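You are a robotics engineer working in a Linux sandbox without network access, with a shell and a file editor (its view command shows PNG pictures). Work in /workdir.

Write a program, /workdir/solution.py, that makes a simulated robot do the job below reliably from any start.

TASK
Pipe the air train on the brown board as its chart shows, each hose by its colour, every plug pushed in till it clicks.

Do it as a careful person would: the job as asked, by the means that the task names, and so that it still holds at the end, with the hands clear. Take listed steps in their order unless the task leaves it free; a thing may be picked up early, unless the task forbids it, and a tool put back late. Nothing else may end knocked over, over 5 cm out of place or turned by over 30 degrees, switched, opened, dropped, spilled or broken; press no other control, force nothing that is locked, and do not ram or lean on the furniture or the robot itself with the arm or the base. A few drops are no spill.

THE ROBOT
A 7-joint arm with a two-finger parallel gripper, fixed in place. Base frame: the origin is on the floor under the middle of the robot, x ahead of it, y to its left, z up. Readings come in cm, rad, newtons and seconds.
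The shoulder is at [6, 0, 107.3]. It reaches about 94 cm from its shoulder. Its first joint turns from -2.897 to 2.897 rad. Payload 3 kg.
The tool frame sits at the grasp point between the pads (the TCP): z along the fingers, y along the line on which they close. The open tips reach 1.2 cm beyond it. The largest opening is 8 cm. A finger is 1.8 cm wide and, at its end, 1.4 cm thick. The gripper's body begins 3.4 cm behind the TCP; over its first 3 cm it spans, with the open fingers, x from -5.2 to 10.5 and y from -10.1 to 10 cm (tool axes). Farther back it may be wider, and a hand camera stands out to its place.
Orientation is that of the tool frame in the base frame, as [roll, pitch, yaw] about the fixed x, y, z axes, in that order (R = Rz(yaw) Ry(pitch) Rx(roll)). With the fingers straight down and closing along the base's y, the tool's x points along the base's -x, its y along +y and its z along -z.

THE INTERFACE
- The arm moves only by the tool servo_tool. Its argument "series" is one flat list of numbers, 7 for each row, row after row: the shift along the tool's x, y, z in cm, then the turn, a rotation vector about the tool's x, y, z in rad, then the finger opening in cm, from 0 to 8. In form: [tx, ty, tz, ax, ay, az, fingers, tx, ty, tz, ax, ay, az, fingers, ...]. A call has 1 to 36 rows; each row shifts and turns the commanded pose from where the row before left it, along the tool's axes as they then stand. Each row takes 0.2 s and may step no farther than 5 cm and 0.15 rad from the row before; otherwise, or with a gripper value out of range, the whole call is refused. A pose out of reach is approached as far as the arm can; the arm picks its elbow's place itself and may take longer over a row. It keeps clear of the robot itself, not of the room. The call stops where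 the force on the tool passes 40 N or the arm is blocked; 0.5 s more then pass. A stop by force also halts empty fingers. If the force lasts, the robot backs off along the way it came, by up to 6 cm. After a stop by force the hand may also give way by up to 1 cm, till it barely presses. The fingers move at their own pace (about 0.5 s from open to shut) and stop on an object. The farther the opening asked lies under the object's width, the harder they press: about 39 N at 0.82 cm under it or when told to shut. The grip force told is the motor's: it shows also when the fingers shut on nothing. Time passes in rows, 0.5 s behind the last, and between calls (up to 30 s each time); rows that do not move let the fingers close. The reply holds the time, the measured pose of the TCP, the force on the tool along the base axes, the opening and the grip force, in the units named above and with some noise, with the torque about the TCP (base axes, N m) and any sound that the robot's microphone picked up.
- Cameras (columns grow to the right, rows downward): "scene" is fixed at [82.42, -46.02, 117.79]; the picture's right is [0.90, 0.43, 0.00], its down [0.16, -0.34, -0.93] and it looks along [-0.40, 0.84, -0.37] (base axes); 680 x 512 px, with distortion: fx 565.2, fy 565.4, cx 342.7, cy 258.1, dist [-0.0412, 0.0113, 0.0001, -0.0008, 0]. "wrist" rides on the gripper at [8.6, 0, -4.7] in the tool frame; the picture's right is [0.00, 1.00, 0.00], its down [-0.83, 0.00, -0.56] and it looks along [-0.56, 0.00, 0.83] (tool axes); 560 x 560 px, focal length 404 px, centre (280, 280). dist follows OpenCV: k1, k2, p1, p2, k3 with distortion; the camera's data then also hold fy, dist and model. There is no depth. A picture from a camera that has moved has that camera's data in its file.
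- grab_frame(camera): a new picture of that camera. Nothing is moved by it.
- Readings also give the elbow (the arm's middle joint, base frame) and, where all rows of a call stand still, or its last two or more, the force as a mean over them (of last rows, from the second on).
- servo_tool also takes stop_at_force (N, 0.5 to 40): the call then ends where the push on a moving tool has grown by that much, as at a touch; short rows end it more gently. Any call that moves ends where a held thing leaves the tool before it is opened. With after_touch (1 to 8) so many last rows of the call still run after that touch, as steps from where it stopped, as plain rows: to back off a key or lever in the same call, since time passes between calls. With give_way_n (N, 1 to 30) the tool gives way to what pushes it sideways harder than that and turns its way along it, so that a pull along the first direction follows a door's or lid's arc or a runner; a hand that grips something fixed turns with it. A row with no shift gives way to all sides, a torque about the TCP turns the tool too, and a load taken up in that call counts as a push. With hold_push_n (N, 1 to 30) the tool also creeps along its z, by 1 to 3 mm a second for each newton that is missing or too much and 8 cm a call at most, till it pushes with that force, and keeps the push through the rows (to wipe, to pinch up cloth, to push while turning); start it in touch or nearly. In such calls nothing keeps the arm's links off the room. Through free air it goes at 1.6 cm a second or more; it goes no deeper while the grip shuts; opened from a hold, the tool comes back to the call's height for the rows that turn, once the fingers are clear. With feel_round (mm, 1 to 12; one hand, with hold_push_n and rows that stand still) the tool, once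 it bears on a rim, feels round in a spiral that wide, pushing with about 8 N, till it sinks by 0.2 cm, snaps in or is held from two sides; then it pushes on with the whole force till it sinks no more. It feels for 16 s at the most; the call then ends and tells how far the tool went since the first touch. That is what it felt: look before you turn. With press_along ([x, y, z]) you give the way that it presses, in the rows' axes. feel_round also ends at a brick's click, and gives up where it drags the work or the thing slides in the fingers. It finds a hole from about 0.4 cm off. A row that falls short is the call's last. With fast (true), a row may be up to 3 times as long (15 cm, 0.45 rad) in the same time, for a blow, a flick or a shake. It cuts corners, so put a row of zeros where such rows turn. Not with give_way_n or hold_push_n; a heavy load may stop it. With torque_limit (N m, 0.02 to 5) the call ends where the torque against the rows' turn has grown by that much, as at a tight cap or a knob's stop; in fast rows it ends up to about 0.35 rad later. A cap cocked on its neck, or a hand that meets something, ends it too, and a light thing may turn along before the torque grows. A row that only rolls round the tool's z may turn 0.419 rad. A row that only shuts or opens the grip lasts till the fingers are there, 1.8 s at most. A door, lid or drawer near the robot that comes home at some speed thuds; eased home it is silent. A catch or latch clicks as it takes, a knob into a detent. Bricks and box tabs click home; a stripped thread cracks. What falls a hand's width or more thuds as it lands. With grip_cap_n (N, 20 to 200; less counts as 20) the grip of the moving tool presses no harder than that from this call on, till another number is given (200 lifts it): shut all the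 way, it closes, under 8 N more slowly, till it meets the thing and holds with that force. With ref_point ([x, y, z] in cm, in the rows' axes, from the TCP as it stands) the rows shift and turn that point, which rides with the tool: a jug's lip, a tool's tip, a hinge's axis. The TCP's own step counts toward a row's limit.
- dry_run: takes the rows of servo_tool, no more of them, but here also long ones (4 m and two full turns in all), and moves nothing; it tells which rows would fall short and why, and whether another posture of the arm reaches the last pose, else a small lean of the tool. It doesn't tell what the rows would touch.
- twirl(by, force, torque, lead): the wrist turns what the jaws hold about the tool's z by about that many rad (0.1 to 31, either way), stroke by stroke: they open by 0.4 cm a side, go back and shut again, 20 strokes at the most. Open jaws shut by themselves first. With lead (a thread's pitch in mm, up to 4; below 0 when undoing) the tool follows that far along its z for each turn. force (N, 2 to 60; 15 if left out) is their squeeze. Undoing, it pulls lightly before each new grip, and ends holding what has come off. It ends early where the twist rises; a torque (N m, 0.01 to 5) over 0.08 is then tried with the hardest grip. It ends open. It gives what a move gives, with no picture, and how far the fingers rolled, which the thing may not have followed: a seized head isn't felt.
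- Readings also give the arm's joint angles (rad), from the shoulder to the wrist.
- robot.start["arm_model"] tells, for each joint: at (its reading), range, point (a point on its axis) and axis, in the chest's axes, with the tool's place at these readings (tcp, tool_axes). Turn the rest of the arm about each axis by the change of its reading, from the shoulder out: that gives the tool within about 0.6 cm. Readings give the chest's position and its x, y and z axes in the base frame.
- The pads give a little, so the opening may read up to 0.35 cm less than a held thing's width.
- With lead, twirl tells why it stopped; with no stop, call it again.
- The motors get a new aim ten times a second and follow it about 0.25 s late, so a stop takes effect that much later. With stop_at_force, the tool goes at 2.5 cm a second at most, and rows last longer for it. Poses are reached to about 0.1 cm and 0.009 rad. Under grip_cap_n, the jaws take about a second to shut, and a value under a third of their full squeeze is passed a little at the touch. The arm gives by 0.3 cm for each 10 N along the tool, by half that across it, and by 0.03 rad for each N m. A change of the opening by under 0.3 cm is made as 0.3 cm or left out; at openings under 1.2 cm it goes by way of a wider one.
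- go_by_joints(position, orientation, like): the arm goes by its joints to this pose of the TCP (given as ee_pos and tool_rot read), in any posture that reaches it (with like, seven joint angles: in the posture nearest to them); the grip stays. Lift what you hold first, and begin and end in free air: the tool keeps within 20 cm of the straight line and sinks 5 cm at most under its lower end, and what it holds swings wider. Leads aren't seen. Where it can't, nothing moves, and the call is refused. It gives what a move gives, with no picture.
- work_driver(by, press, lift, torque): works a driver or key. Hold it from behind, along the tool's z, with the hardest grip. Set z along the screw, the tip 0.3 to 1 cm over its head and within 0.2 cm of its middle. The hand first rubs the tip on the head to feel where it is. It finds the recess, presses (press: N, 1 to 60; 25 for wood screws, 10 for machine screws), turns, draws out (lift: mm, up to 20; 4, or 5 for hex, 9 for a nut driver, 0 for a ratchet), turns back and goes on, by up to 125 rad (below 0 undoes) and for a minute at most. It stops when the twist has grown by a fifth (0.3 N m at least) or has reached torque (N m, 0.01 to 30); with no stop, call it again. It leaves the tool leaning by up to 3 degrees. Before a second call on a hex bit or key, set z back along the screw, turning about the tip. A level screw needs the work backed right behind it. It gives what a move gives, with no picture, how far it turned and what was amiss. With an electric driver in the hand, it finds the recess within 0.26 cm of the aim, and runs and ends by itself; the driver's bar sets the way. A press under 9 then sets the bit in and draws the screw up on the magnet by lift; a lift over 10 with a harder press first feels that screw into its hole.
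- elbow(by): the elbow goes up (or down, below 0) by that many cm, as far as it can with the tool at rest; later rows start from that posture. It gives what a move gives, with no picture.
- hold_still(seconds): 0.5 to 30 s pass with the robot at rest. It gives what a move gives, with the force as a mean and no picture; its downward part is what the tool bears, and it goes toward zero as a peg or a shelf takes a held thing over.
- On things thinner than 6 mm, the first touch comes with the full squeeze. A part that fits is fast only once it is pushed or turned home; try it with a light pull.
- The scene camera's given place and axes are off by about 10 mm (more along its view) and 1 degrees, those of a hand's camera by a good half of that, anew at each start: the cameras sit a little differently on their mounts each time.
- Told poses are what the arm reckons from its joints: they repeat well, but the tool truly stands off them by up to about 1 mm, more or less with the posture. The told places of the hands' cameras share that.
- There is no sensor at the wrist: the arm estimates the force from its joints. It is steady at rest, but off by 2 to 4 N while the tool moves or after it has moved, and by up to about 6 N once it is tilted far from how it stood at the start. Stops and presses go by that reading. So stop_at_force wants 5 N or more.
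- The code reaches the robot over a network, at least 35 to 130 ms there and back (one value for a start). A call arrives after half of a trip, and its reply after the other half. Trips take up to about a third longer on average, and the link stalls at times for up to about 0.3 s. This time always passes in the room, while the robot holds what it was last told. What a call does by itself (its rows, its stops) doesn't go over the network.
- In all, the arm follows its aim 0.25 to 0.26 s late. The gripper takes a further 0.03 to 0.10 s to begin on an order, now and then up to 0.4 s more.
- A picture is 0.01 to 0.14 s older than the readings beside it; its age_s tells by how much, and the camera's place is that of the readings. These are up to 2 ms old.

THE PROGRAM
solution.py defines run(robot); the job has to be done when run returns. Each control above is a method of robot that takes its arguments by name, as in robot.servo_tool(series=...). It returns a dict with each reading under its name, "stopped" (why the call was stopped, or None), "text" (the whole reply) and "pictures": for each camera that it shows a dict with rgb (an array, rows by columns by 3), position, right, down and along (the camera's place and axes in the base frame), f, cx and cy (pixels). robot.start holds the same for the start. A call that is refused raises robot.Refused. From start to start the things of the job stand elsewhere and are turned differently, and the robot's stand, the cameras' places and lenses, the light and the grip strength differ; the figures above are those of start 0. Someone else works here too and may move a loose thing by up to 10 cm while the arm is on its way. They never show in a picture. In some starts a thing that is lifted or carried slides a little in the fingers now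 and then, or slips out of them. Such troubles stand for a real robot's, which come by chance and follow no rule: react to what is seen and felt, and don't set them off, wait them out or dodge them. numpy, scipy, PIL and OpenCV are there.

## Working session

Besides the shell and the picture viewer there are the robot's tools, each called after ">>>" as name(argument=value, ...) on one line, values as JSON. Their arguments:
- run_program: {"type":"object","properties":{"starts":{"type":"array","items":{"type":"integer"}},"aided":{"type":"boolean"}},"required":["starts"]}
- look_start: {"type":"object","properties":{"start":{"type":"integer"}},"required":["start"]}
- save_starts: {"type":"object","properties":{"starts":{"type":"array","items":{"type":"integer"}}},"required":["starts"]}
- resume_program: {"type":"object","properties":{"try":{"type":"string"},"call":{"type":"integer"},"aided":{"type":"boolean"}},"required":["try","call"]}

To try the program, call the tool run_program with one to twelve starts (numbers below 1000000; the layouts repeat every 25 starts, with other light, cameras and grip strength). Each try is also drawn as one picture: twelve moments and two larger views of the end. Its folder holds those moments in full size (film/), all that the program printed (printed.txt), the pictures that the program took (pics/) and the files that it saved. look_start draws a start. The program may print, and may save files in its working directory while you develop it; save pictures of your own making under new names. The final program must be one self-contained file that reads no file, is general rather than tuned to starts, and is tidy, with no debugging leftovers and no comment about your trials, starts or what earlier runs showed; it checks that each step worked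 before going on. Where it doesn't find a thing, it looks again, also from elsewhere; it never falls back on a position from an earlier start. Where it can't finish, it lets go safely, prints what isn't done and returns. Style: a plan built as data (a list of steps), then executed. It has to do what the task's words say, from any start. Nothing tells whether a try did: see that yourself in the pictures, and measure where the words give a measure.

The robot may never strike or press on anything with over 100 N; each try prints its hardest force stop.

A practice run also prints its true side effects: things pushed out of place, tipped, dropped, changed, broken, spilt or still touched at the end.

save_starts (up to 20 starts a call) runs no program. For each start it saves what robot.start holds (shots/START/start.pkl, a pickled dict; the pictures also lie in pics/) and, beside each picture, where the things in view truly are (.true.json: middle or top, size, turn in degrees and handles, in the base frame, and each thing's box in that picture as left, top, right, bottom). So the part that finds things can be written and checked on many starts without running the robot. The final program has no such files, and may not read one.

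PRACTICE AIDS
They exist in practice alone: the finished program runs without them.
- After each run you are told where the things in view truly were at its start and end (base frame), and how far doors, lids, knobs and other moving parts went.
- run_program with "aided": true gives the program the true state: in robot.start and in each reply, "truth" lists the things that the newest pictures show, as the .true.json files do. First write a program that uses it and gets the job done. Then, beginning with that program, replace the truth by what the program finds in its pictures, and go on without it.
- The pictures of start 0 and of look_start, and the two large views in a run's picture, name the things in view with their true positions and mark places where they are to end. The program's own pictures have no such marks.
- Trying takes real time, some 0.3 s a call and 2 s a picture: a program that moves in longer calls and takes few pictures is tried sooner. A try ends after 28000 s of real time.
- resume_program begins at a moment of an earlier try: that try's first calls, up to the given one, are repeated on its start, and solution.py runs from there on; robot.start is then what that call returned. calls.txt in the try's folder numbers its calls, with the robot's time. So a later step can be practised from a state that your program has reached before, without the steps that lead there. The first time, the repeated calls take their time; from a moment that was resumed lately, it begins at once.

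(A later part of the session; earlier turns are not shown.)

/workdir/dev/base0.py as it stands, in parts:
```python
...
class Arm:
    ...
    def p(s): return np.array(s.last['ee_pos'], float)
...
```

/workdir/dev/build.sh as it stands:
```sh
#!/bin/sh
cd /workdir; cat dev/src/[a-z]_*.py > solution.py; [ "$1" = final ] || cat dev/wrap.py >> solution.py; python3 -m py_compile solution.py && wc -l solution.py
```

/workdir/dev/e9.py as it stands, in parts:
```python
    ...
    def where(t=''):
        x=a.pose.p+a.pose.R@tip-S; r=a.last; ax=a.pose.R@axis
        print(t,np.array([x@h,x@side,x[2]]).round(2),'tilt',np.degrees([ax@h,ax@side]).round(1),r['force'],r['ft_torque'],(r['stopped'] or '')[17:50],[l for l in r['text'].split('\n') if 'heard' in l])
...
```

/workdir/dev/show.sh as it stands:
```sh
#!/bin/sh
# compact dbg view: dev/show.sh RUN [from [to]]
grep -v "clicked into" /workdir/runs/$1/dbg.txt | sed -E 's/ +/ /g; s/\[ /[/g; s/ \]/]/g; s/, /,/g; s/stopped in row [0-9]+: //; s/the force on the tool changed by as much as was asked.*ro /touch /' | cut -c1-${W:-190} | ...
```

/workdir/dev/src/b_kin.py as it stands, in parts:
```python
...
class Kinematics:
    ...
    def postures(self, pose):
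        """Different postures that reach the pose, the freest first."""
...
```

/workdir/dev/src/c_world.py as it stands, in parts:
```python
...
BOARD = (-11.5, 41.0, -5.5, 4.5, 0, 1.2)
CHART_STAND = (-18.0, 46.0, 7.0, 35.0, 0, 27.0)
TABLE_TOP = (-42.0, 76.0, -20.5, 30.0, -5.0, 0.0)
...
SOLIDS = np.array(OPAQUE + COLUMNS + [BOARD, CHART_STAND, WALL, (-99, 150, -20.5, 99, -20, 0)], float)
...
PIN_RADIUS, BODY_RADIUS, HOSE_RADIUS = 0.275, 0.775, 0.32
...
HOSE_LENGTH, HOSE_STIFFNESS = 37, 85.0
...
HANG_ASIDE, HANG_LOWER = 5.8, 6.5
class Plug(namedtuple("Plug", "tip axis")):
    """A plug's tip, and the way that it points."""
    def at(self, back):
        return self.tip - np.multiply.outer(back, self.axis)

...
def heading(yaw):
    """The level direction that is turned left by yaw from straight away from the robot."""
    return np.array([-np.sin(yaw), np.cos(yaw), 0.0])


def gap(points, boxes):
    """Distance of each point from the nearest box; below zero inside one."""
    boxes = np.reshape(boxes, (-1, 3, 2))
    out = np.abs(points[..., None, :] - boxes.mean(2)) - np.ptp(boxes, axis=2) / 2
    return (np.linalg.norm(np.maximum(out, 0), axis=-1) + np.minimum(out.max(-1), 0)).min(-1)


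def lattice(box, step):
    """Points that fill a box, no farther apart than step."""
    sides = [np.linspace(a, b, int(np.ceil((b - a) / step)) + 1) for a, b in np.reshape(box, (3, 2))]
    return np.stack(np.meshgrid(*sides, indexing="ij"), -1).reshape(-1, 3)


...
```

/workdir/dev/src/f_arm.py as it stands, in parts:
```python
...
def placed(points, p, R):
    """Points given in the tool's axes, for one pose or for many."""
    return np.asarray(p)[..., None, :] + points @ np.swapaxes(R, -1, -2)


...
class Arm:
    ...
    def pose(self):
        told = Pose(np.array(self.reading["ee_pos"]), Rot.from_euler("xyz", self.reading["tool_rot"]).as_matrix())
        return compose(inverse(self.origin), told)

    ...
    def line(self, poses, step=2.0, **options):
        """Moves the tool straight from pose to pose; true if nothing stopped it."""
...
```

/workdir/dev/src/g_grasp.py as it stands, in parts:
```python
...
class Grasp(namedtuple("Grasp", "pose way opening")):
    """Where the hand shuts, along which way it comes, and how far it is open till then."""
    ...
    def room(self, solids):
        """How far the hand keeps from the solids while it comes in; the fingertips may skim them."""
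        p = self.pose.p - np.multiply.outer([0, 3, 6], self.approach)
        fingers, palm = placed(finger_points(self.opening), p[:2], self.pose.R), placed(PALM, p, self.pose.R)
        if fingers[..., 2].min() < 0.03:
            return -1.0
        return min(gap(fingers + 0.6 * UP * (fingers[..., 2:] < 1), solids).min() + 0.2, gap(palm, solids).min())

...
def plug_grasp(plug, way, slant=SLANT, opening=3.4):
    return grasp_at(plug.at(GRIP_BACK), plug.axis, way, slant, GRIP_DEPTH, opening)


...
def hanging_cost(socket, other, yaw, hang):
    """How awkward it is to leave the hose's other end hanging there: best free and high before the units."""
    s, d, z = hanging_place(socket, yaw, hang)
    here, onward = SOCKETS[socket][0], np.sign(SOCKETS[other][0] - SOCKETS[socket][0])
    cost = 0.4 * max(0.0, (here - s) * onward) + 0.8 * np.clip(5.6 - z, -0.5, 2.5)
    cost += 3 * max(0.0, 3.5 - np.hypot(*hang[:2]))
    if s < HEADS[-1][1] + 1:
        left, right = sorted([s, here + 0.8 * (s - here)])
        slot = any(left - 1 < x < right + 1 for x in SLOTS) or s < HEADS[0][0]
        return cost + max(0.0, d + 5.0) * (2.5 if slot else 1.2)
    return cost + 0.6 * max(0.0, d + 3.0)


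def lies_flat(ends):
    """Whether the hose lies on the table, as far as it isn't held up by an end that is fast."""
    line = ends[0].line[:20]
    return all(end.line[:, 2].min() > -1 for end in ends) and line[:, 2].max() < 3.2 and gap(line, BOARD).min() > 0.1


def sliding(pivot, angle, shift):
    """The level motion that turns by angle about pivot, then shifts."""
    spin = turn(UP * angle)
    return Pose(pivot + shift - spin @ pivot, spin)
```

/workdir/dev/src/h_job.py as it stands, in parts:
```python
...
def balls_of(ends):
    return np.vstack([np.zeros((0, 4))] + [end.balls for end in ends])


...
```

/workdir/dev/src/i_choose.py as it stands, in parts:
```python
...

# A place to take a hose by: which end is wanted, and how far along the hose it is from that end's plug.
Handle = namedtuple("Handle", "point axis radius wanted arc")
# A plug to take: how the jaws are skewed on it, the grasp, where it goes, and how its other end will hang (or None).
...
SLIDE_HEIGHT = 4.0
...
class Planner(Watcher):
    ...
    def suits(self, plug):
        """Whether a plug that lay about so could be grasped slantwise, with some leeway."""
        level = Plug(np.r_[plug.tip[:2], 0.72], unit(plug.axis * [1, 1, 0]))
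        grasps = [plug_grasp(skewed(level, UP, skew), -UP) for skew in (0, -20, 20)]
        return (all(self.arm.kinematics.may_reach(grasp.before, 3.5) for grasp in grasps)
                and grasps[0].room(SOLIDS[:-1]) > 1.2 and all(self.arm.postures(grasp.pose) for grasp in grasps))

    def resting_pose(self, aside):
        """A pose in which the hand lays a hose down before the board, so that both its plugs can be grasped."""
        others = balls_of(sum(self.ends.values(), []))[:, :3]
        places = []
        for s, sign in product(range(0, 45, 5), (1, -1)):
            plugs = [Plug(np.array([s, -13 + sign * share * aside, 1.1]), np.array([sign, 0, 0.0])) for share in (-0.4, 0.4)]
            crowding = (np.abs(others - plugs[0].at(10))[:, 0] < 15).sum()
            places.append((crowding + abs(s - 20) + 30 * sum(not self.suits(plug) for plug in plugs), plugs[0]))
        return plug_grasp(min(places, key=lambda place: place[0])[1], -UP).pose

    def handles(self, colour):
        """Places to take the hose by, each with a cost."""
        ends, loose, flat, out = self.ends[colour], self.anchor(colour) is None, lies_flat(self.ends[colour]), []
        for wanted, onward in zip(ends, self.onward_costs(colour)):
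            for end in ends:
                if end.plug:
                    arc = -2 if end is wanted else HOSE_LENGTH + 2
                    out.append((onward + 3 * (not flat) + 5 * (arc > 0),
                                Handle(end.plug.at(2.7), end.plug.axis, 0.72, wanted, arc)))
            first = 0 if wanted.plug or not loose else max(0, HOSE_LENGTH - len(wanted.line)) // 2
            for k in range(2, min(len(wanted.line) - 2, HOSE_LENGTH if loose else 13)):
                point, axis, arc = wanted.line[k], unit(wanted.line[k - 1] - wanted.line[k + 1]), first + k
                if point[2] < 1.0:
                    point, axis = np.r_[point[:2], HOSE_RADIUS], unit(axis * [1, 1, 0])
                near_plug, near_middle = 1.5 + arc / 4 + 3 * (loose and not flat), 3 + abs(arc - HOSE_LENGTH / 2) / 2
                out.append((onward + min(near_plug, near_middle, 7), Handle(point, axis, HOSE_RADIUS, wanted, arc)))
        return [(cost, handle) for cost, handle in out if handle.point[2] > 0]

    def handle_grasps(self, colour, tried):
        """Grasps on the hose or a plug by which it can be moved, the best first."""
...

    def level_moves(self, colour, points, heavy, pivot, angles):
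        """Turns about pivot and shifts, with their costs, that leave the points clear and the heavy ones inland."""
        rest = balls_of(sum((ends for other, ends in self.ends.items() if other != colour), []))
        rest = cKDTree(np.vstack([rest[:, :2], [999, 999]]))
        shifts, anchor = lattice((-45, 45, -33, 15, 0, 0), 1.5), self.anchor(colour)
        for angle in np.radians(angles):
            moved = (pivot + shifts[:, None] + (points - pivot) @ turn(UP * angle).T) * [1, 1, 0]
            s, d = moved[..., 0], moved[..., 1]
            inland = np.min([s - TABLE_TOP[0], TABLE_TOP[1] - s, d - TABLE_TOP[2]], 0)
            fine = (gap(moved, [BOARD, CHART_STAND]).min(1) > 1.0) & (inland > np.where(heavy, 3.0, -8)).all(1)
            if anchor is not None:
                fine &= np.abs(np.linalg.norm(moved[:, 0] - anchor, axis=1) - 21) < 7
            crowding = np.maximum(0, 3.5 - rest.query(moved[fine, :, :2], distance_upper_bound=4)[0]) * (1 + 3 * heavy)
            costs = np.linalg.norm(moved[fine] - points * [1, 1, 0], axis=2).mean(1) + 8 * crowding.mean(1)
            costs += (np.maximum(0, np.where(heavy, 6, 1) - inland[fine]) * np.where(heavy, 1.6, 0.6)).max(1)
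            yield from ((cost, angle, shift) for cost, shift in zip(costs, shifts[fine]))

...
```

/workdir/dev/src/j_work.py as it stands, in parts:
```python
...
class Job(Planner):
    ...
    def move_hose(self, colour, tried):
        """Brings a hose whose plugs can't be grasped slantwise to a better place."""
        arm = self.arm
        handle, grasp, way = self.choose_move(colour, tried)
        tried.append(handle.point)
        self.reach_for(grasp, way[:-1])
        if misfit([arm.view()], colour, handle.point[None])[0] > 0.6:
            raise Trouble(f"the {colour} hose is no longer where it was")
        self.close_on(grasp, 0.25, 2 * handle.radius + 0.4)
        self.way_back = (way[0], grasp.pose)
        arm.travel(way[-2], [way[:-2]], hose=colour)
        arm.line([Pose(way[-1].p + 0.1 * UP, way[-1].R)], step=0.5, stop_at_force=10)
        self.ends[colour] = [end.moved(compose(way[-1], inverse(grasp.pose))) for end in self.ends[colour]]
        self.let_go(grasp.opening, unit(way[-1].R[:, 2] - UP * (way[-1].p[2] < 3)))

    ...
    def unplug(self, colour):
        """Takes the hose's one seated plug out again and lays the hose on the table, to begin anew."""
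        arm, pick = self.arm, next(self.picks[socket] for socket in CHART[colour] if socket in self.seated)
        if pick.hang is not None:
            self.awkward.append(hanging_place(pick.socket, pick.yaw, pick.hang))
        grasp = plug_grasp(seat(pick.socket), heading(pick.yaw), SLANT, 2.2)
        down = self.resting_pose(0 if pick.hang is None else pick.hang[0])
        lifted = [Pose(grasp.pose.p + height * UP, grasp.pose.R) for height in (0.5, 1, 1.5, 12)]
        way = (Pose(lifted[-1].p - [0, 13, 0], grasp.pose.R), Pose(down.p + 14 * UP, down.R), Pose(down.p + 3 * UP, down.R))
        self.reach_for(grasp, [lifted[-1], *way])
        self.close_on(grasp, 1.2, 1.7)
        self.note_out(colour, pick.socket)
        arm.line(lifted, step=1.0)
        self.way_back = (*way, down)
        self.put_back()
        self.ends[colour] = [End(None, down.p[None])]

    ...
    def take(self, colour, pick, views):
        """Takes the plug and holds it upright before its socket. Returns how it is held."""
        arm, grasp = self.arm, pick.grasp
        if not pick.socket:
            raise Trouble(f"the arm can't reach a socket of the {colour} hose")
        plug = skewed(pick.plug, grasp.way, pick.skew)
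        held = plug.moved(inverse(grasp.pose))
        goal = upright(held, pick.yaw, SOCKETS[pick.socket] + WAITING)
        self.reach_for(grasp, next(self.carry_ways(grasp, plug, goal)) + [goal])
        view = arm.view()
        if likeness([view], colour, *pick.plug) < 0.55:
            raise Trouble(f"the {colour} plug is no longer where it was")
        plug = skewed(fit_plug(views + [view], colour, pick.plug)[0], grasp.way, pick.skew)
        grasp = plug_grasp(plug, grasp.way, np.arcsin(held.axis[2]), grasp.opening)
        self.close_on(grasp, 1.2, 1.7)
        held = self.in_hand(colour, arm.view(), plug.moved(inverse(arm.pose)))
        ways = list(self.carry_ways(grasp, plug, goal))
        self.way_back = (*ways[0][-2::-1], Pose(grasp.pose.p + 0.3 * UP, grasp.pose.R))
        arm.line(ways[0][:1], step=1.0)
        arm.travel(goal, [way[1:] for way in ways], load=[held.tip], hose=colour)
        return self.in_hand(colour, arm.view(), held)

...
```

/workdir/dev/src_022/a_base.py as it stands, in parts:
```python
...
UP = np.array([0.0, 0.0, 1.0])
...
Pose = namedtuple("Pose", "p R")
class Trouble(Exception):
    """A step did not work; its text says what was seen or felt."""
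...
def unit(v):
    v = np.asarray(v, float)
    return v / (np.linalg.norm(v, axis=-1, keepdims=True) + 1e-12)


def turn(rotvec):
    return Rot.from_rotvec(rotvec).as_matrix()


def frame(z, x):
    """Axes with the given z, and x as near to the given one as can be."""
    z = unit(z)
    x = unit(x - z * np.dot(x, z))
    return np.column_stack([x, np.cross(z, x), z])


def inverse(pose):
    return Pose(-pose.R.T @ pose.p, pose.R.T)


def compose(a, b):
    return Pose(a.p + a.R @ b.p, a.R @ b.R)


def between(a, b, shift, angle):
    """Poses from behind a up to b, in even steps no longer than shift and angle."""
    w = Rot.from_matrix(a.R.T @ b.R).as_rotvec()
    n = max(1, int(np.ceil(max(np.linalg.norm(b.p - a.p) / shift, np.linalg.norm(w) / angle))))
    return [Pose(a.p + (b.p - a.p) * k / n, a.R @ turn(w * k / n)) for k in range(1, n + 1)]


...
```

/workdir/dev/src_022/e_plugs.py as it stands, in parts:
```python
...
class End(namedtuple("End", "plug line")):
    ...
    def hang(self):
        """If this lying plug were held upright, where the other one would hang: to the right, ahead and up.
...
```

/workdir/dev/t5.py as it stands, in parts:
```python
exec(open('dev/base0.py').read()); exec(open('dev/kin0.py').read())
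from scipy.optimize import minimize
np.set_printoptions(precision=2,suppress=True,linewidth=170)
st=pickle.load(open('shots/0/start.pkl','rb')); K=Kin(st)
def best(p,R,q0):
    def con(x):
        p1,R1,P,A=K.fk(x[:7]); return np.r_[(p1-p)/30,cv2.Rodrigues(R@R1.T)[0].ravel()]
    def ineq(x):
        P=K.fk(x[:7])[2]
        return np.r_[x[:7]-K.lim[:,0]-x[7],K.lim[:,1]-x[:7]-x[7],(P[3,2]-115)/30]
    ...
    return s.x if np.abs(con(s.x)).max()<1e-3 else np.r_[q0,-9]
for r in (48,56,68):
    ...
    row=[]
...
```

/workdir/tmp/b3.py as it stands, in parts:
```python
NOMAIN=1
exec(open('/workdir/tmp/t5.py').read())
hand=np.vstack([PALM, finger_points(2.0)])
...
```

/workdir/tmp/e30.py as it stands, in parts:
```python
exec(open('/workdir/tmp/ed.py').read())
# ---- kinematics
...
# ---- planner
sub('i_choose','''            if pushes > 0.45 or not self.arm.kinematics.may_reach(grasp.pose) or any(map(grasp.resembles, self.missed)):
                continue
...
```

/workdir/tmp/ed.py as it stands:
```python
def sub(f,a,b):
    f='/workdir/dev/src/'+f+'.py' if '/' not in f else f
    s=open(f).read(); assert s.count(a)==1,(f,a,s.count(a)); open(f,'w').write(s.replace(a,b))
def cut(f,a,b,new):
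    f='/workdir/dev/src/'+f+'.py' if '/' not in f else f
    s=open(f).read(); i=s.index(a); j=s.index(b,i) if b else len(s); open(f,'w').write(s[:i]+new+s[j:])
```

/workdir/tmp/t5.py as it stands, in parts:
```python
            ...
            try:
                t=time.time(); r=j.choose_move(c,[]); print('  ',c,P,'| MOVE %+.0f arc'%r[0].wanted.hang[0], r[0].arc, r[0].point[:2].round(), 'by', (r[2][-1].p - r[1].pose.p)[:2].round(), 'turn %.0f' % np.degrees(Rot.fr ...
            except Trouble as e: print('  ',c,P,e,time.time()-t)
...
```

```bash
cd /workdir; cat > tmp/e31.py <<'E'
exec(open('/workdir/tmp/ed.py').read())
sub('g_grasp','3 * max(0.0, 3.5 - np.hypot(*hang[:2]))','2.2 * max(0.0, 3.2 - np.hypot(*hang[:2])) ** 2')
cut('i_choose','    def resting_pose(self','    def handles(self','''    def resting_places(self, colour, aside):
        """Where before the board a plug could be laid, with the hose's other one that far aside; the best first."""
        others = balls_of(sum((ends for other, ends in self.ends.items() if other != colour), []))[:, :3]
        places = []
        for s, sign in product(range(-5, 50, 5), (1, -1)):
            plug, partner = (Plug(np.array([s, -13 + sign * share * aside, 1.1]), np.array([sign, 0, 0.0]))
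                             for share in (-0.35, 0.35))
            crowding = (np.abs(others - plug.at(10))[:, :2] < [15, 9]).all(1).sum()
            if colour != "black" or (s < 10 and sign > 0):
                places.append((crowding + abs(s - 25) + 50 * (not self.suits(plug)) + 25 * (not self.suits(partner)), plug))
        return [plug for _, plug in sorted(places, key=lambda place: place[0])]

''')
cut('i_choose','    def level_moves(self',None,'''    def swings(self, colour, points, heavy, pivot, outward):
        """Turns about pivot and shifts that leave the points clear, and the heavy ones inland; the best first.

        What lies at the pivot can be drawn outward, but hardly be pushed, or slip sideways.
        """
        rest = balls_of(sum((ends for other, ends in self.ends.items() if other != colour), []))
        rest = cKDTree(np.vstack([rest[:, :2], [999, 999]]))
        anchor, options = self.anchor(colour), []
        for angle in np.radians(np.arange(-96, 97, 6)):
            spin = turn(UP * angle)
            shifts = lattice((-1, 24, -1, 1, 0, 0), 1.0) @ frame(UP, spin @ outward).T
            moved = (pivot + shifts[:, None] + (points - pivot) @ spin.T) * [1, 1, 0]
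            s, d = moved[..., 0], moved[..., 1]
            inland = np.min([s - TABLE_TOP[0], TABLE_TOP[1] - s, d - TABLE_TOP[2]], 0)
            fine = (gap(moved, [BOARD, CHART_STAND]).min(1) > 1.0) & (inland > np.where(heavy, 3.0, -8)).all(1)
            if anchor is not None:
                fine &= np.linalg.norm(moved[:, 0] - anchor, axis=1) < HOSE_LENGTH - 5
            crowding = np.maximum(0, 3.5 - rest.query(moved[..., :2], distance_upper_bound=4)[0]) * (1 + 3 * heavy)
            costs = np.linalg.norm(moved - points * [1, 1, 0], axis=2).mean(1) + 8 * crowding.mean(1)
            costs += (np.maximum(0, np.where(heavy, 6, 1) - inland) * np.where(heavy, 1.6, 0.6)).max(1)
            options += [(cost, angle, shift) for cost, shift in zip(costs[fine], shifts[fine]) if cost < 32]
        return [option[1:] for option in sorted(options, key=lambda option: option[0])]

    def slides(self, colour, handle, grasp):
        """For a hose that lies flat: key poses that slide it to where it suits.

        Held by a plug or by its bend, the hose swings round the other of the two, and draws that after it.
        """
        ends, wanted = self.ends[colour], handle.wanted
        plug = wanted.plug or Plug(wanted.line[0], unit(wanted.line[0] - wanted.line[2]))
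        plugs = [end.plug.at(back) for end in ends if end.plug for back in (1.0, 3.0)]
        points = np.vstack([*plugs, wanted.line[:HOSE_LENGTH if self.anchor(colour) is None else 8:3]])
        pivot = plug.at(2.4) if handle.by_bend else wanted.line[:HOSE_LENGTH // 2 + 1][-1]
        beside = [plug.at(2.4) - end.plug.at(2.4) for end in ends if end.plug and end is not wanted]
        heavy = np.arange(len(points)) < len(plugs)
        for angle, shift in self.swings(colour, points, heavy, pivot, handle.point - pivot):
            motions = [sliding(pivot, angle * share, shift * share) for share in np.linspace(0, 1, 5)]
            step = plug.moved(motions[-1]).at(2.4) - plug.at(2.4)
            parted = all(np.linalg.norm(x) > 3.6 or (step @ unit(x) > 3 and handle.arc < 9) for x in beside)
            clear = min(gap(placed(points * [1, 1, 0], *motion), BOARD).min() for motion in motions[2:]) > -0.1
            if np.linalg.norm(step) + 12 * abs(angle) > 4 and parted and clear and self.suits(plug.moved(motions[-1])):
                poses = [compose(motion, grasp.pose) for motion in motions]
                yield [raised(pose, SLIDE_HEIGHT) for pose in poses] + poses[-1:]

    def lifts(self, colour, handle, grasp):
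        """Key poses that lift the hose clear of everything, and lay it down along the board."""
        plug, height = handle.wanted.plug, 14 if colour == "black" else 30
        aside = handle.wanted.hang[0] * np.sign(HOSE_LENGTH / 2 - handle.arc) if plug else HANG_ASIDE
        hold = compose(inverse(Pose(handle.point, frame(grasp.way, handle.axis))), grasp.pose)
        first = raised(grasp.pose, SLIDE_HEIGHT)
        for place, side in product(self.resting_places(colour, np.copysign(HANG_ASIDE, aside)), (1, -1)):
            if handle.by_bend:
                goal = compose(Pose(place.at(19), frame(-UP, side * heading(0))), hold)
                over = Pose(goal.p + 14 * place.axis + (height - 5) * UP, goal.R)
            else:
                goal = compose(Pose(place.at(4.8 + min(handle.arc, HOSE_LENGTH - handle.arc)), frame(-UP, place.axis)), hold)
                over = raised(goal, height)
            drawn = 8 * (side < 0) * unit((self.arm.kinematics.shoulder - first.p) * [1, 1, 0])
            yield [first, Pose(np.r_[(first.p + drawn)[:2], over.p[2] + 3], first.R), over, raised(goal, 3), goal]

    def choose_move(self, colour, tried):
        """A handle, a grasp on it, and the key poses that take the hose to a better place."""
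        grasps = list(islice(self.handle_grasps(colour, tried), 10))
        for ways, (handle, grasp) in product([self.slides, self.lifts][1 - lies_flat(self.ends[colour]):], grasps):
            for way in islice(ways(colour, handle, grasp), 16):
                if all(Grasp(pose, -UP, grasp.opening).room(SOLIDS) > 0.3 and self.arm.postures(pose) for pose in way[::-1]):
                    return handle, grasp, way
        raise Trouble(f"the hand can't bring the {colour} hose to a better place")
''')
sub('i_choose','''# A place to take a hose by: which end is wanted, and how far along the hose it is from that end's plug.
Handle = namedtuple("Handle", "point axis radius wanted arc")''','''# A place to take a hose by: which end is wanted, how far along the hose from that end's plug, and whether at the bend.
Handle = namedtuple("Handle", "point axis radius wanted arc by_bend")''')
sub('i_choose','0.72, wanted, arc)))','0.72, wanted, arc, False)))')
sub('i_choose','''                out.append((onward + min(near_plug, near_middle, 7), Handle(point, axis, HOSE_RADIUS, wanted, arc)))''','''                out.append((onward + min(near_plug, near_middle, 7),
                            Handle(point, axis, HOSE_RADIUS, wanted, arc, loose and abs(arc - HOSE_LENGTH / 2) < 10)))''')
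sub('a_base','''def between(a, b''','''def raised(pose, height):
    return Pose(pose.p + height * UP, pose.R)


def between(a, b''')
sub('g_grasp','''    return all(end.line[:, 2].min() > -1 for end in ends) and line[:, 2].max() < 3.2 and gap(line, BOARD).min() > 0.1''','''    on_table = all(end.line[:, 2].min() > -1 for end in ends)
    return bool(on_table and line[:, 2].max() < 3.2 and gap(line, BOARD).min() > 0.1)''')
sub('j_work','down = self.resting_pose(0 if pick.hang is None else pick.hang[0])','down = plug_grasp(self.resting_places(colour, 0 if pick.hang is None else pick.hang[0])[0], -UP).pose')
sub('j_work','[Pose(grasp.pose.p + height * UP, grasp.pose.R) for height in (0.5, 1, 1.5, 12)]','[raised(grasp.pose, height) for height in (0.5, 1, 1.5, 12)]')
sub('j_work','Pose(down.p + 14 * UP, down.R), Pose(down.p + 3 * UP, down.R))','raised(down, 14), raised(down, 3))')
sub('j_work','[Pose(way[-1].p + 0.1 * UP, way[-1].R)]','[raised(way[-1], 0.1)]')
sub('j_work','Pose(grasp.pose.p + 0.3 * UP, grasp.pose.R))','raised(grasp.pose, 0.3))')
sub('/workdir/tmp/t5.py',"'%.1f+%.1fs'%","'top %.0f'%max(x.p[2] for x in r[2]),'%.1f+%.1fs'%")
E
python tmp/e31.py && dev/build.sh && (python tmp/t5.py 0 1 2 3 4 > tmp/o1.txt 2>&1 & python tmp/t5.py 5 6 10 12 13 > tmp/o2.txt 2>&1; wait; cat tmp/o1.txt tmp/o2.txt | grep -v '| skew' | cut -c1-190)
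```

```text
1775 solution.py
start 0 [ 14.94 -56.32  33.23]
   blue +6:7.5 DRYER OUT -30 -7:1.9 DRYER OUT 50 | MOVE -7 arc 2 [51.  6.] by [  4. -14.] turn 12 top 6 0.8+9.9s
start 1 [ 15.12 -56.31  33.27]
start 2 [  5.12 -56.43  33.15]
   blue -6:2.1 DRYER OUT 50 | MOVE -6 arc -2 [50. -3.] by [ -7. -12.] turn -68 top 35 0.8+7.1s
start 3 [ 30.03 -61.28  33.29]
   blue +6:7.9 DRYER OUT -10 -6:2.2 DRYER OUT 50 | MOVE -6 arc -2 [50. -2.] by [  7. -10.] turn 6 top 6 1.4+4.5s
start 4 [ 15.03 -51.57  33.26]
   green -2:10.5 METER IN 50 +5:4.1 METER IN 0 | MOVE +5 arc 10 [57. -4.] by [-51. -11.] turn 139 top 30 1.2+7.4s
start 5 [ 10.1  -61.46  33.32]
   blue +6:6.0 DRYER OUT -50 -6:2.4 DRYER OUT 50 | MOVE +6 arc -2 [44. -2.] by [  7. -13.] turn 6 top 6 1.3+4.8s
start 6 [  5.03 -56.3   33.29]
   yellow +1:16.3 FOAM OUT 0 +8:11.2 FOAM OUT 0 | MOVE +8 arc 18 [ 47. -12.] by [-15. -16.] turn -72 top 5 1.4+2.8s
   blue -0:24.3 DRYER OUT 0 +8:7.5 DRYER OUT -40 | MOVE +8 arc -2 [44. -8.] by [ 9. -5.] turn 18 top 5 2.0+2.4s
start 10 [ 15.08 -51.43  33.31]
   yellow +1:20.7 FOAM OUT 0 +8:11.2 FOAM OUT 0 | MOVE +8 arc 18 [44. -8.] by [19. -2.] turn -6 top 5 1.2+4.5s
   blue -6:3.2 DRYER OUT 50 +6:7.1 DRYER OUT -20 | MOVE -6 arc -2 [48. -5.] by [ 5. -9.] turn 12 top 5 3.1+14.1s
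start 12 [  9.99 -66.3   33.15]
   blue -3:5.8 DRYER OUT 50 +3:5.2 FLOW IN -50 | MOVE +3 arc -2 [50. -2.] by [-28. -13.] turn 37 top 34 2.0+4.9s
start 13 [ 15.69 -59.5   33.11]
   blue -7:2.4 DRYER OUT 50 +8:2.8 FLOW IN -50 | MOVE -7 arc -2 [51. -1.] by [ -0. -14.] turn 0 top 5 0.7+2.5s
```

>>> run_program(starts=[7,8,9,11,13,14], aided=true)

```text
start 7: the program ran to its end; ended at 926 s after 640 calls; force stops 0; side effects: none; picture: runs/024_start7/film.png
truly, at the start (base frame, cm): blue air hose middle [80.5, 16.8, 74.6]; blue hose plug middle [71.3, 9.3, 74.8], turned 28.0 degrees; blue hose plug middle [70.0, 13.6, 74.8], turned 29.0 degrees; red air hose middle [28.3, 45.0, 74.4]; red hose plug middle [35.8, 35.5, 74.7], turned 3.0 degrees; red hose plug middle [31.0, 34.9, 74.7], turned 8.0 degrees; yellow air hose middle [45.5, 18.4, 74.4]; yellow hose plug middle [35.9, 25.4, 74.7], turned -145.0 degrees; yellow hose plug middle [40.0, 28.1, 74.7], turned -145.0 degrees; green air hose middle [77.5, 12.0, 74.7]; green hose plug middle [77.3, 0.2, 74.8], turned -11.0 degrees; green hose plug middle [72.4, 2.0, 74.8], turned -17.0 degrees; black air hose middle [24.3, 60.5, 77.0]; black hose plug middle [10.2, 56.8, 74.7], turned -59.0 degrees
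truly, at the end (base frame, cm): blue air hose middle [42.2, 42.6, 95.2]; blue hose plug middle [47.5, 38.2, 86.1], turned -106.0 degrees; blue hose plug middle [38.8, 46.9, 84.6], turned -65.0 degrees; red air hose middle [48.8, 38.0, 94.9]; red hose plug middle [57.0, 28.8, 86.1], turned 90.0 degrees; red hose plug middle [41.5, 44.2, 84.6], turned 87.0 degrees; yellow air hose middle [54.6, 31.4, 95.9]; yellow hose plug middle [59.7, 26.0, 86.1], turned 94.0 degrees; yellow hose plug middle [50.9, 34.8, 84.1], turned 96.0 degrees; green air hose middle [59.5, 27.0, 93.9]; green hose plug middle [53.6, 32.1, 84.1], turned -1.0 degrees; green hose plug middle [64.4, 21.3, 84.1], turned 44.0 degrees; black air hose middle [36.2, 48.1, 93.1]; black hose plug middle [44.8, 40.9, 86.1], turned 47.0 degrees
pipe the blue hose: the blue plug doesn't click in FLOW IN | all nine plugs are in

start 8: the program ran to its end; ended at 1396 s after 903 calls; force stops 0; side effects: none; picture: runs/024_start8/film.png
truly, at the start (base frame, cm): blue air hose middle [60.2, 15.4, 74.5]; blue hose plug middle [48.4, 14.6, 74.8], turned 12.0 degrees; blue hose plug middle [50.0, 12.1, 74.8], turned 5.0 degrees; red air hose middle [20.0, 43.9, 74.4]; red hose plug middle [30.8, 39.1, 74.7], turned 48.0 degrees; red hose plug middle [27.4, 35.6, 74.7], turned 47.0 degrees; yellow air hose middle [47.5, 23.6, 74.4]; yellow hose plug middle [37.7, 30.3, 74.7], turned -143.0 degrees; yellow hose plug middle [41.6, 33.1, 74.7], turned -144.0 degrees; green air hose middle [70.1, 11.8, 74.4]; green hose plug middle [67.6, 0.5, 74.7], turned -32.0 degrees; green hose plug middle [65.8, 1.9, 74.7], turned -20.0 degrees; black air hose middle [21.4, 64.3, 76.9]; black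 hose plug middle [7.1, 61.5, 74.7], turned -65.0 degrees
truly, at the end (base frame, cm): blue air hose middle [19.0, 38.8, 68.8]; blue hose plug middle [32.7, 43.8, 74.8], turned 70.0 degrees; blue hose plug middle [19.9, 38.0, 54.6], turned 126.0 degrees; red air hose middle [47.2, 42.9, 94.2]; red hose plug middle [53.5, 32.3, 86.3], turned 93.0 degrees; red hose plug middle [38.0, 47.8, 84.6], turned 76.0 degrees; yellow air hose middle [52.4, 35.4, 93.3]; yellow hose plug middle [56.2, 29.6, 86.1], turned 90.0 degrees; yellow hose plug middle [47.4, 38.4, 84.2], turned 99.0 degrees; green air hose middle [55.3, 30.4, 93.6]; green hose plug middle [60.9, 24.8, 84.1], turned 94.0 degrees; green hose plug middle [50.0, 35.7, 84.2], turned 86.0 degrees; black air hose middle [34.7, 53.3, 92.6]; black hose plug middle [41.3, 44.4, 86.1], turned 57.0 degrees
as | pipe the blue hose: the blue hose is no longer where it was | check the blue hose: the blue hose is no longer where it was | check the blue hose: the blue hose is no longer where it was | check the blue hose: the blue hose is no longer where it was | not done: blue in DRYER OUT, blue in FLOW IN

start 9: the program ran to its end; ended at 781 s after 552 calls; force stops 1, the hardest at 42 N; side effects: none; picture: runs/024_start9/film.png
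truly, at the start (base frame, cm): blue air hose middle [70.8, 9.1, 74.4]; blue hose plug middle [61.9, 1.2, 74.7], turned -66.0 degrees; blue hose plug middle [60.2, 5.7, 74.7], turned -68.0 degrees; red air hose middle [26.1, 36.3, 74.4]; red hose plug middle [36.7, 31.0, 74.7], turned 45.0 degrees; red hose plug middle [33.1, 27.7, 74.7], turned 44.0 degrees; yellow air hose middle [47.5, 15.4, 74.4]; yellow hose plug middle [38.1, 22.7, 74.7], turned -146.0 degrees; yellow hose plug middle [42.2, 25.2, 74.7], turned -147.0 degrees; green air hose middle [81.5, 6.6, 74.4]; green hose plug middle [72.8, -1.4, 74.7], turned -66.0 degrees; green hose plug middle [71.0, 3.1, 74.7], turned -66.0 degrees; black air hose middle [25.2, 60.7, 76.9]; black hose plug middle [11.8, 57.0, 74.7], turned -57.0 degrees; air train chart middle [58.1, 54.1, 87.3], turned -37.0 degrees
truly, at the end (base frame, cm): blue air hose middle [43.0, 44.0, 96.2]; blue hose plug middle [47.5, 38.2, 86.1], turned 96.0 degrees; blue hose plug middle [38.8, 46.9, 84.6], turned 95.0 degrees; red air hose middle [50.8, 38.0, 94.6]; red hose plug middle [57.0, 28.7, 86.2], turned 96.0 degrees; red hose plug middle [41.5, 44.2, 84.6], turned 74.0 degrees; yellow air hose middle [54.8, 31.5, 95.9]; yellow hose plug middle [59.7, 26.1, 86.1], turned 95.0 degrees; yellow hose plug middle [51.0, 34.8, 84.2], turned 95.0 degrees; green air hose middle [59.0, 27.5, 94.1]; green hose plug middle [64.4, 21.3, 84.1], turned 95.0 degrees; green hose plug middle [53.6, 32.1, 84.2], turned 76.0 degrees; black air hose middle [37.2, 49.1, 92.9]; black hose plug middle [44.8, 40.9, 86.1], turned 45.0 degrees
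pipe the blue hose: the blue plug doesn't click in DRYER OUT | all nine plugs are in

start 11: the program ran to its end; ended at 3596 s after 2368 calls; force stops 8, the hardest at 52 N; side effects: at blue a on the floor; at blue b on the floor; at green a on the floor; at green b on the floor; picture: runs/024_start11/film.png
truly, at the start (base frame, cm): blue air hose middle [67.1, 16.5, 74.4]; blue hose plug middle [59.6, 7.3, 74.7], turned -57.0 degrees; blue hose plug middle [57.2, 11.5, 74.7], turned -59.0 degrees; red air hose middle [20.2, 43.7, 74.4]; red hose plug middle [29.8, 36.8, 74.7], turned 36.0 degrees; red hose plug middle [25.7, 34.1, 74.7], turned 35.0 degrees; yellow air hose middle [44.2, 21.6, 74.4]; yellow hose plug middle [33.3, 25.5, 74.7], turned -125.0 degrees; yellow hose plug middle [36.2, 29.5, 74.7], turned -131.0 degrees; green air hose middle [81.5, 16.2, 74.4]; green hose plug middle [74.2, 6.9, 74.7], turned -56.0 degrees; green hose plug middle [71.7, 11.0, 74.7], turned -57.0 degrees; black air hose middle [18.0, 62.4, 77.0]; black hose plug middle [4.1, 61.9, 74.7], turned -52.0 degrees; air train chart middle [59.6, 53.0, 87.3], turned -61.0 degrees
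truly, at the end (base frame, cm): blue air hose middle [9.8, 40.2, 0.6]; blue hose plug middle [21.4, 42.5, 0.9], turned 173.0 degrees; blue hose plug middle [9.4, 55.0, 0.9], turned -146.0 degrees; red air hose middle [51.0, 33.3, 85.1]; red hose plug middle [48.4, 38.7, 74.9], turned 83.0 degrees; red hose plug middle [49.9, 28.8, 86.3], turned 101.0 degrees; yellow air hose middle [49.8, 21.4, 90.9]; yellow hose plug middle [53.3, 23.1, 77.2], turned -57.0 degrees; yellow hose plug middle [52.6, 26.0, 86.1], turned -13.0 degrees; green air hose middle [20.5, 7.3, 6.3]; green hose plug middle [22.3, 18.0, 1.8], turned -116.0 degrees; green hose plug middle [33.0, 3.4, 1.0], turned 96.0 degrees; black air hose middle [27.4, 45.2, 91.9]; black hose plug middle [37.7, 40.9, 86.2], turned 96.0 degrees
he green hose is not to be seen | check the blue hose: the blue hose is not to be seen | check the blue hose: the blue hose is not to be seen | check the blue hose: the blue hose is not to be seen | not done: yellow in TRAP IN, green in TRAP OUT, green in METER IN, blue in DRYER OUT, blue in FLOW IN

start 13: the program ran to its end; ended at 898 s after 604 calls; force stops 0; side effects: none; picture: runs/024_start13/film.png
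truly, at the start (base frame, cm): blue air hose middle [76.6, -33.8, 74.5]; blue hose plug middle [64.5, -35.0, 74.8], turned -7.0 degrees; blue hose plug middle [66.6, -28.5, 74.7], turned -78.0 degrees; red air hose middle [54.6, 14.9, 74.4]; red hose plug middle [57.4, 3.4, 74.7], turned -4.0 degrees; red hose plug middle [52.6, 4.0, 74.7], turned -5.0 degrees; yellow air hose middle [50.3, -14.5, 74.4]; yellow hose plug middle [47.7, -2.9, 74.7], turned 174.0 degrees; yellow hose plug middle [52.6, -3.6, 74.7], turned 173.0 degrees; green air hose middle [65.2, -35.0, 74.4]; green hose plug middle [56.0, -42.3, 74.7], turned -75.0 degrees; green hose plug middle [54.4, -37.7, 74.7], turned -71.0 degrees; black air hose middle [66.0, 35.2, 76.9]; black hose plug middle [54.2, 43.3, 74.7], turned -109.0 degrees
truly, at the end (base frame, cm): blue air hose middle [66.3, 10.6, 96.2]; blue hose plug middle [65.6, 3.4, 86.1], turned 47.0 degrees; blue hose plug middle [65.6, 15.8, 84.6], turned 43.0 degrees; red air hose middle [66.6, 1.2, 95.1]; red hose plug middle [65.6, -9.9, 86.2], turned -34.0 degrees; red hose plug middle [65.6, 12.0, 84.6], turned -46.0 degrees; yellow air hose middle [65.6, -6.4, 95.9]; yellow hose plug middle [65.6, -13.7, 86.1], turned 48.0 degrees; yellow hose plug middle [65.6, -1.4, 84.1], turned 40.0 degrees; green air hose middle [65.4, -13.2, 94.8]; green hose plug middle [65.6, -5.2, 84.1], turned -138.0 degrees; green hose plug middle [65.6, -20.4, 84.1], turned -130.0 degrees; black air hose middle [65.9, 18.5, 92.9]; black hose plug middle [65.6, 7.3, 86.1], turned 0.0 degrees
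pipe the yellow hose: the yellow plug doesn't click in TRAP IN | all nine plugs are in

start 14: the program ran to its end; ended at 1211 s after 809 calls; force stops 1, the hardest at 40 N; side effects: none; picture: runs/024_start14/film.png
truly, at the start (base frame, cm): blue air hose middle [67.8, 23.3, 74.7]; blue hose plug middle [62.4, 12.7, 74.8], turned 142.0 degrees; blue hose plug middle [58.8, 16.7, 74.8], turned 139.0 degrees; red air hose middle [20.7, 40.4, 74.4]; red hose plug middle [32.0, 36.7, 74.7], turned 54.0 degrees; red hose plug middle [28.9, 32.9, 74.7], turned 53.0 degrees; yellow air hose middle [45.5, 24.3, 74.4]; yellow hose plug middle [34.5, 28.8, 74.7], turned -130.0 degrees; yellow hose plug middle [37.8, 32.3, 74.7], turned -131.0 degrees; green air hose middle [75.9, 27.9, 74.5]; green hose plug middle [77.6, 15.9, 74.7], turned -16.0 degrees; green hose plug middle [70.9, 17.8, 74.8], turned 77.0 degrees; black air hose middle [18.2, 66.6, 76.9]; black hose plug middle [6.4, 60.3, 74.7], turned -53.0 degrees
truly, at the end (base frame, cm): blue air hose middle [79.1, 12.3, 74.5]; blue hose plug middle [73.8, 22.3, 74.9], turned -53.0 degrees; blue hose plug middle [77.4, 22.8, 74.7], turned 10.0 degrees; red air hose middle [42.3, 44.6, 95.1]; red hose plug middle [49.9, 35.8, 86.1], turned 97.0 degrees; red hose plug middle [34.4, 51.3, 84.6], turned 90.0 degrees; yellow air hose middle [47.4, 38.4, 95.9]; yellow hose plug middle [52.6, 33.1, 86.1], turned 96.0 degrees; yellow hose plug middle [43.8, 41.8, 84.1], turned 99.0 degrees; green air hose middle [52.0, 34.5, 94.8]; green hose plug middle [57.3, 28.4, 84.1], turned 78.0 degrees; green hose plug middle [46.5, 39.2, 84.1], turned 61.0 degrees; black air hose middle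 [29.0, 55.5, 92.9]; black hose plug middle [37.7, 48.0, 86.1], turned 55.0 degrees
ue hose: the arm finds no clear way to its next pose | check the blue hose: the arm finds no clear way to its next pose | check the blue hose: the arm finds no clear way to its next pose | check the blue hose: the arm finds no clear way to its next pose | not done: blue in DRYER OUT, blue in FLOW IN
```

```bash
cd /workdir; grep -c refused runs/024_*/dbg.txt; W=210 dev/show.sh 024_start11 | grep -v refused | grep -v '^ ' | head -64
```

```text
runs/024_start11/dbg.txt:12
runs/024_start13/dbg.txt:0
runs/024_start14/dbg.txt:2
runs/024_start7/dbg.txt:2
runs/024_start8/dbg.txt:3
runs/024_start9/dbg.txt:2
[34 #29 v9] board [31.61 46.86 73.98] shoulder [15.04 -51.25 33.33] mount [-0.54 -0.06 0.66]
[69 #57 v17] survey {'red': [(True,38),(True,38)],'yellow': [(True,38),(True,38)],'green': [(True,38),(True,38)],'blue': [(True,38),(True,38)],'black': [(True,38)]} set()
[102 #67 v20] located red [17,18,19] (([5.8,-8.6,0.8],[1.0,-0.03,-0.02]),38,[-6.2,-5.9]) (([4.8,-13.4,0.8],[1.0,-0.02,-0.04]),38,[6.0,-6.7]) err [0.2,0.2]
[102 #67 v20] pick [4.84 -13.35 0.84] way [-0.04 0.11 -0.99] skew 0 slant 45 3.4 room 0.5 hose 1.09 FOAM IN -40 [6.04 0. -6.74] 1s
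[146 #87 v22] other posture [1.23 0.02 -0.52 2.53 2.55 -0.11 -2.25] [0.46 0.01 0.25 2.53 2.56 -0.11 -2.27]
[157 #92 v23] held [2.08 -0.03 2.68] change [0.49 -0.04 -0.57] th 45.6 w 1.4
[177 #102 v24] into FOAM IN depths [0.02 0.93 0.92 1.43] off [0.03 -0.47]
[201 #119 v27] located red [24,25,26] (([30.4,-3.0,5.6],[-0.16,0.16,-0.97]),14,np.False_) err [0.1]
[201 #119 v27] UNPLUG
[224 #129 v27] ! servo_tool ['heard: pop'] [0.3,-0.9,-2.3] w 1.4
[236 #134 v27] ! go_by_joints ['heard: thud'] [2.3,0.3,-0.4] w 1.4
[242 #137 v27] laid down [2.44 -15.1 6.23]
[256 #149 v30] located red [27,28,29] (([7.7,-15.3,0.7],[1.0,-0.03,-0.01]),38,[8.5,-9.7]) (([10.8,-9.1,0.8],[0.99,-0.12,-0.01]),38,[-7.0,-6.1]) err [0.1,0.1]
[256 #149 v30] MOVE arc 18 [-9.14 -7.39 0.32] z [0.22 0.36 -0.91] by [4.09 -18.42 -0.] turn 54 top 6 3s
[273 #156 v31] ! servo_tool [] touch [0.6,-0.5,0.3] w 1.95
[275 #156 v31] >> pipe the red hose: the open hand stopped short of its grasp
[293 #170 v34] located red [31,32,33] (([7.7,-15.3,0.8],[1.0,-0.03,-0.02]),38,[8.5,-9.6]) (([10.8,-9.1,0.8],[0.99,-0.12,-0.01]),38,[-7.1,-6.1]) err [0.1,0.1]
[293 #170 v34] MOVE arc 19 [-9.56 -8.32 0.32] z [0.11 0.41 -0.91] by [5.11 -18.54 -0.] turn 54 top 6 3s
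[342 #199 v38] located red [35,36,37] (([10.5,-16.5,0.9],[0.57,0.82,0.05]),38,[7.2,-10.9]) (([8.9,-11.8,0.8],[0.74,0.67,-0.01]),38,[-6.7,-5.3]) err [0.2,0.2]
[342 #199 v38] pick [8.87 -11.85 0.82] way [-0.01 -0.01 -1.] skew 0 slant 45 3.4 room 1.0 hose 0.60 FOAM IN 50 [-6.68 0. -5.31] 1s
[383 #226 v42] into FOAM IN depths [0.44 1.43] off [0.05 0.07]
[409 #244 v45] located red [42,43,44] (([21.3,-3.5,5.5],[0.33,0.3,-0.89]),38,np.False_) err [0.2]
[409 #244 v45] UNPLUG
[428 #253 v45] ! servo_tool ['heard: pop'] [-0.2,0.0,-2.4] w 1.41
[443 #260 v45] laid down [47.58 -15.37 6.17]
[457 #271 v48] located red [45,46,47] (([42.4,-15.5,0.9],[-1.0,-0.02,-0.06]),38,[-7.8,-8.0]) (([43.4,-8.3,2.3],[-1.0,-0.08,0.04]),38,[8.5,-8.8]) err [0.3,0.2]
[457 #271 v48] pick [42.44 -15.53 0.92] way [0.06 0. -1.] skew 0 slant 45 3.4 room 1.1 hose 0.66 FOAM IN 20 [-7.81 0. -7.98] 0s
[502 #298 v52] into FOAM IN depths [0.43 1.43] off [-0.03 0.08]
[529 #316 v55] located red [52,53,54] (([20.8,-3.9,6.0],[0.41,0.06,-0.91]),38,np.False_) err [0.1]
[529 #316 v55] UNPLUG
[543 #322 v55] ! servo_tool ['heard: pop'] [0.4,-1.0,-2.5] w 1.4
[560 #330 v55] laid down [47.61 -15.74 6.2]
[572 #341 v58] located red [55,56,57] (([43.7,-7.9,2.4],[-1.0,-0.01,0.05]),38,[8.5,-8.7]) (([42.4,-15.9,0.9],[-1.0,-0.01,-0.05]),38,[-8.0,-8.2]) err [0.4,0.3] truth [[42.4,-15.7,0.7],[43.7,-7.6,2.2]]
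[572 #341 v58] pick [42.41 -15.86 0.9] way [0.05 0. -1.] skew 0 slant 45 3.4 room 1.1 hose 0.64 FLOW OUT 50 [-8.03 0. -8.16] 0s
[623 #372 v62] into FLOW OUT depths [0.11 0.87 0.87 1.43] off [0.07 0.2]
[623 #373 v62] ! servo_tool [] the force on the tool passed its limit at 43 N (the readings are from after the stop); the c [1.2,-1.7,-0.4] w 2.11
[646 #387 v65] located red [62,63,64] (([-0.7,-3.8,3.7],[0.3,0.34,-0.89]),14,np.False_) err [0.2]
[646 #387 v65] UNPLUG
[664 #395 v65] ! servo_tool [] the force on the tool passed its limit at 40 N (the readings are from after the stop); the c [-0.6,-1.4,-1.0] w 2.23
[666 #396 v65] ! servo_tool [] touch [-1.3,1.2,2.7] w 2.23
[668 #396 v65] >> pipe the red hose: the open hand stopped short of its grasp
[690 #412 v68] located red [65,66,67] (([-0.6,-3.9,3.8],[0.29,0.34,-0.89]),14,np.False_) err [0.2]
[690 #412 v68] UNPLUG
[710 #421 v68] ! servo_tool [] the force on the tool passed its limit at 40 N (the readings are from after the stop); the c [-1.0,-1.0,-0.8] w 2.17
[712 #422 v68] ! servo_tool [] touch [-1.7,-1.2,1.3] w 2.16
[714 #422 v68] >> pipe the red hose: the open hand stopped short of its grasp
[737 #438 v71] located red [68,69,70] (([-0.6,-3.9,3.8],[0.29,0.34,-0.89]),14,np.False_) err [0.2]
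[737 #438 v71] UNPLUG
[755 #445 v71] ! servo_tool [] the force on the tool passed its limit at 40 N (the readings are from after the stop); the c [-0.4,-0.6,-1.3] w 2.16
[757 #446 v71] ! servo_tool [] the force on the tool passed its limit at 40 N (the readings are from after the stop); the c [-0.9,0.4,-1.1] w 2.16
[758 #446 v71] >> pipe the red hose: the open hand stopped short of its grasp
[781 #462 v74] located red [71,72,73] (([-0.7,-3.9,3.8],[0.3,0.34,-0.89]),14,np.False_) err [0.2]
[781 #462 v74] UNPLUG
[797 #469 v74] ! servo_tool [] the force on the tool passed its limit at 40 N (the readings are from after the stop); the c [1.6,-1.8,-1.9] w 2.16
[800 #470 v74] ! servo_tool [] touch [-2.2,-0.3,4.3] w 2.14
[801 #470 v74] >> pipe the red hose: the open hand stopped short of its grasp
[819 #484 v77] located yellow [74,75,76] (([16.4,-14.0,0.8],[-0.95,-0.31,-0.03]),38,[-4.6,-4.1]) (([15.7,-9.5,0.9],[-0.95,-0.32,-0.04]),38,[6.6,-8.3]) err [0.2,0.2]
[819 #484 v77] MOVE arc -2 [16.67 -13.94 0.85] z [0.43 0.14 -0.89] by [-17.95 -2.56 0.] turn -6 top 6 2s
[841 #494 v78] >> pipe the yellow hose: the arm finds no clear way to its next pose
[863 #511 v81] located yellow [78,79,80] (([16.4,-14.1,0.8],[-0.96,-0.29,-0.04]),38,[-4.5,-4.1]) (([15.6,-9.5,0.8],[-0.96,-0.28,-0.04]),38,[6.6,-8.1]) err [0.2,0.2]
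[863 #511 v81] MOVE arc -2 [16.7 -14.02 0.84] z [0.44 0.13 -0.89] by [-6.44 -2.92 0.] turn -0 top 6 2s
[883 #520 v82] >> pipe the yellow hose: the arm finds no clear way to its next pose
[904 #536 v85] located yellow [82,83,84] (([16.4,-14.2,0.8],[-0.97,-0.25,-0.04]),38,[-4.5,-4.7]) (([15.6,-9.4,0.8],[-0.97,-0.23,-0.04]),38,[6.7,-7.7]) err [0.2,0.2]
[904 #536 v85] MOVE arc -2 [16.64 -14.16 0.83] z [0.44 0.11 -0.89] by [-6.49 -2.81 0.] turn 0 top 6 2s
```

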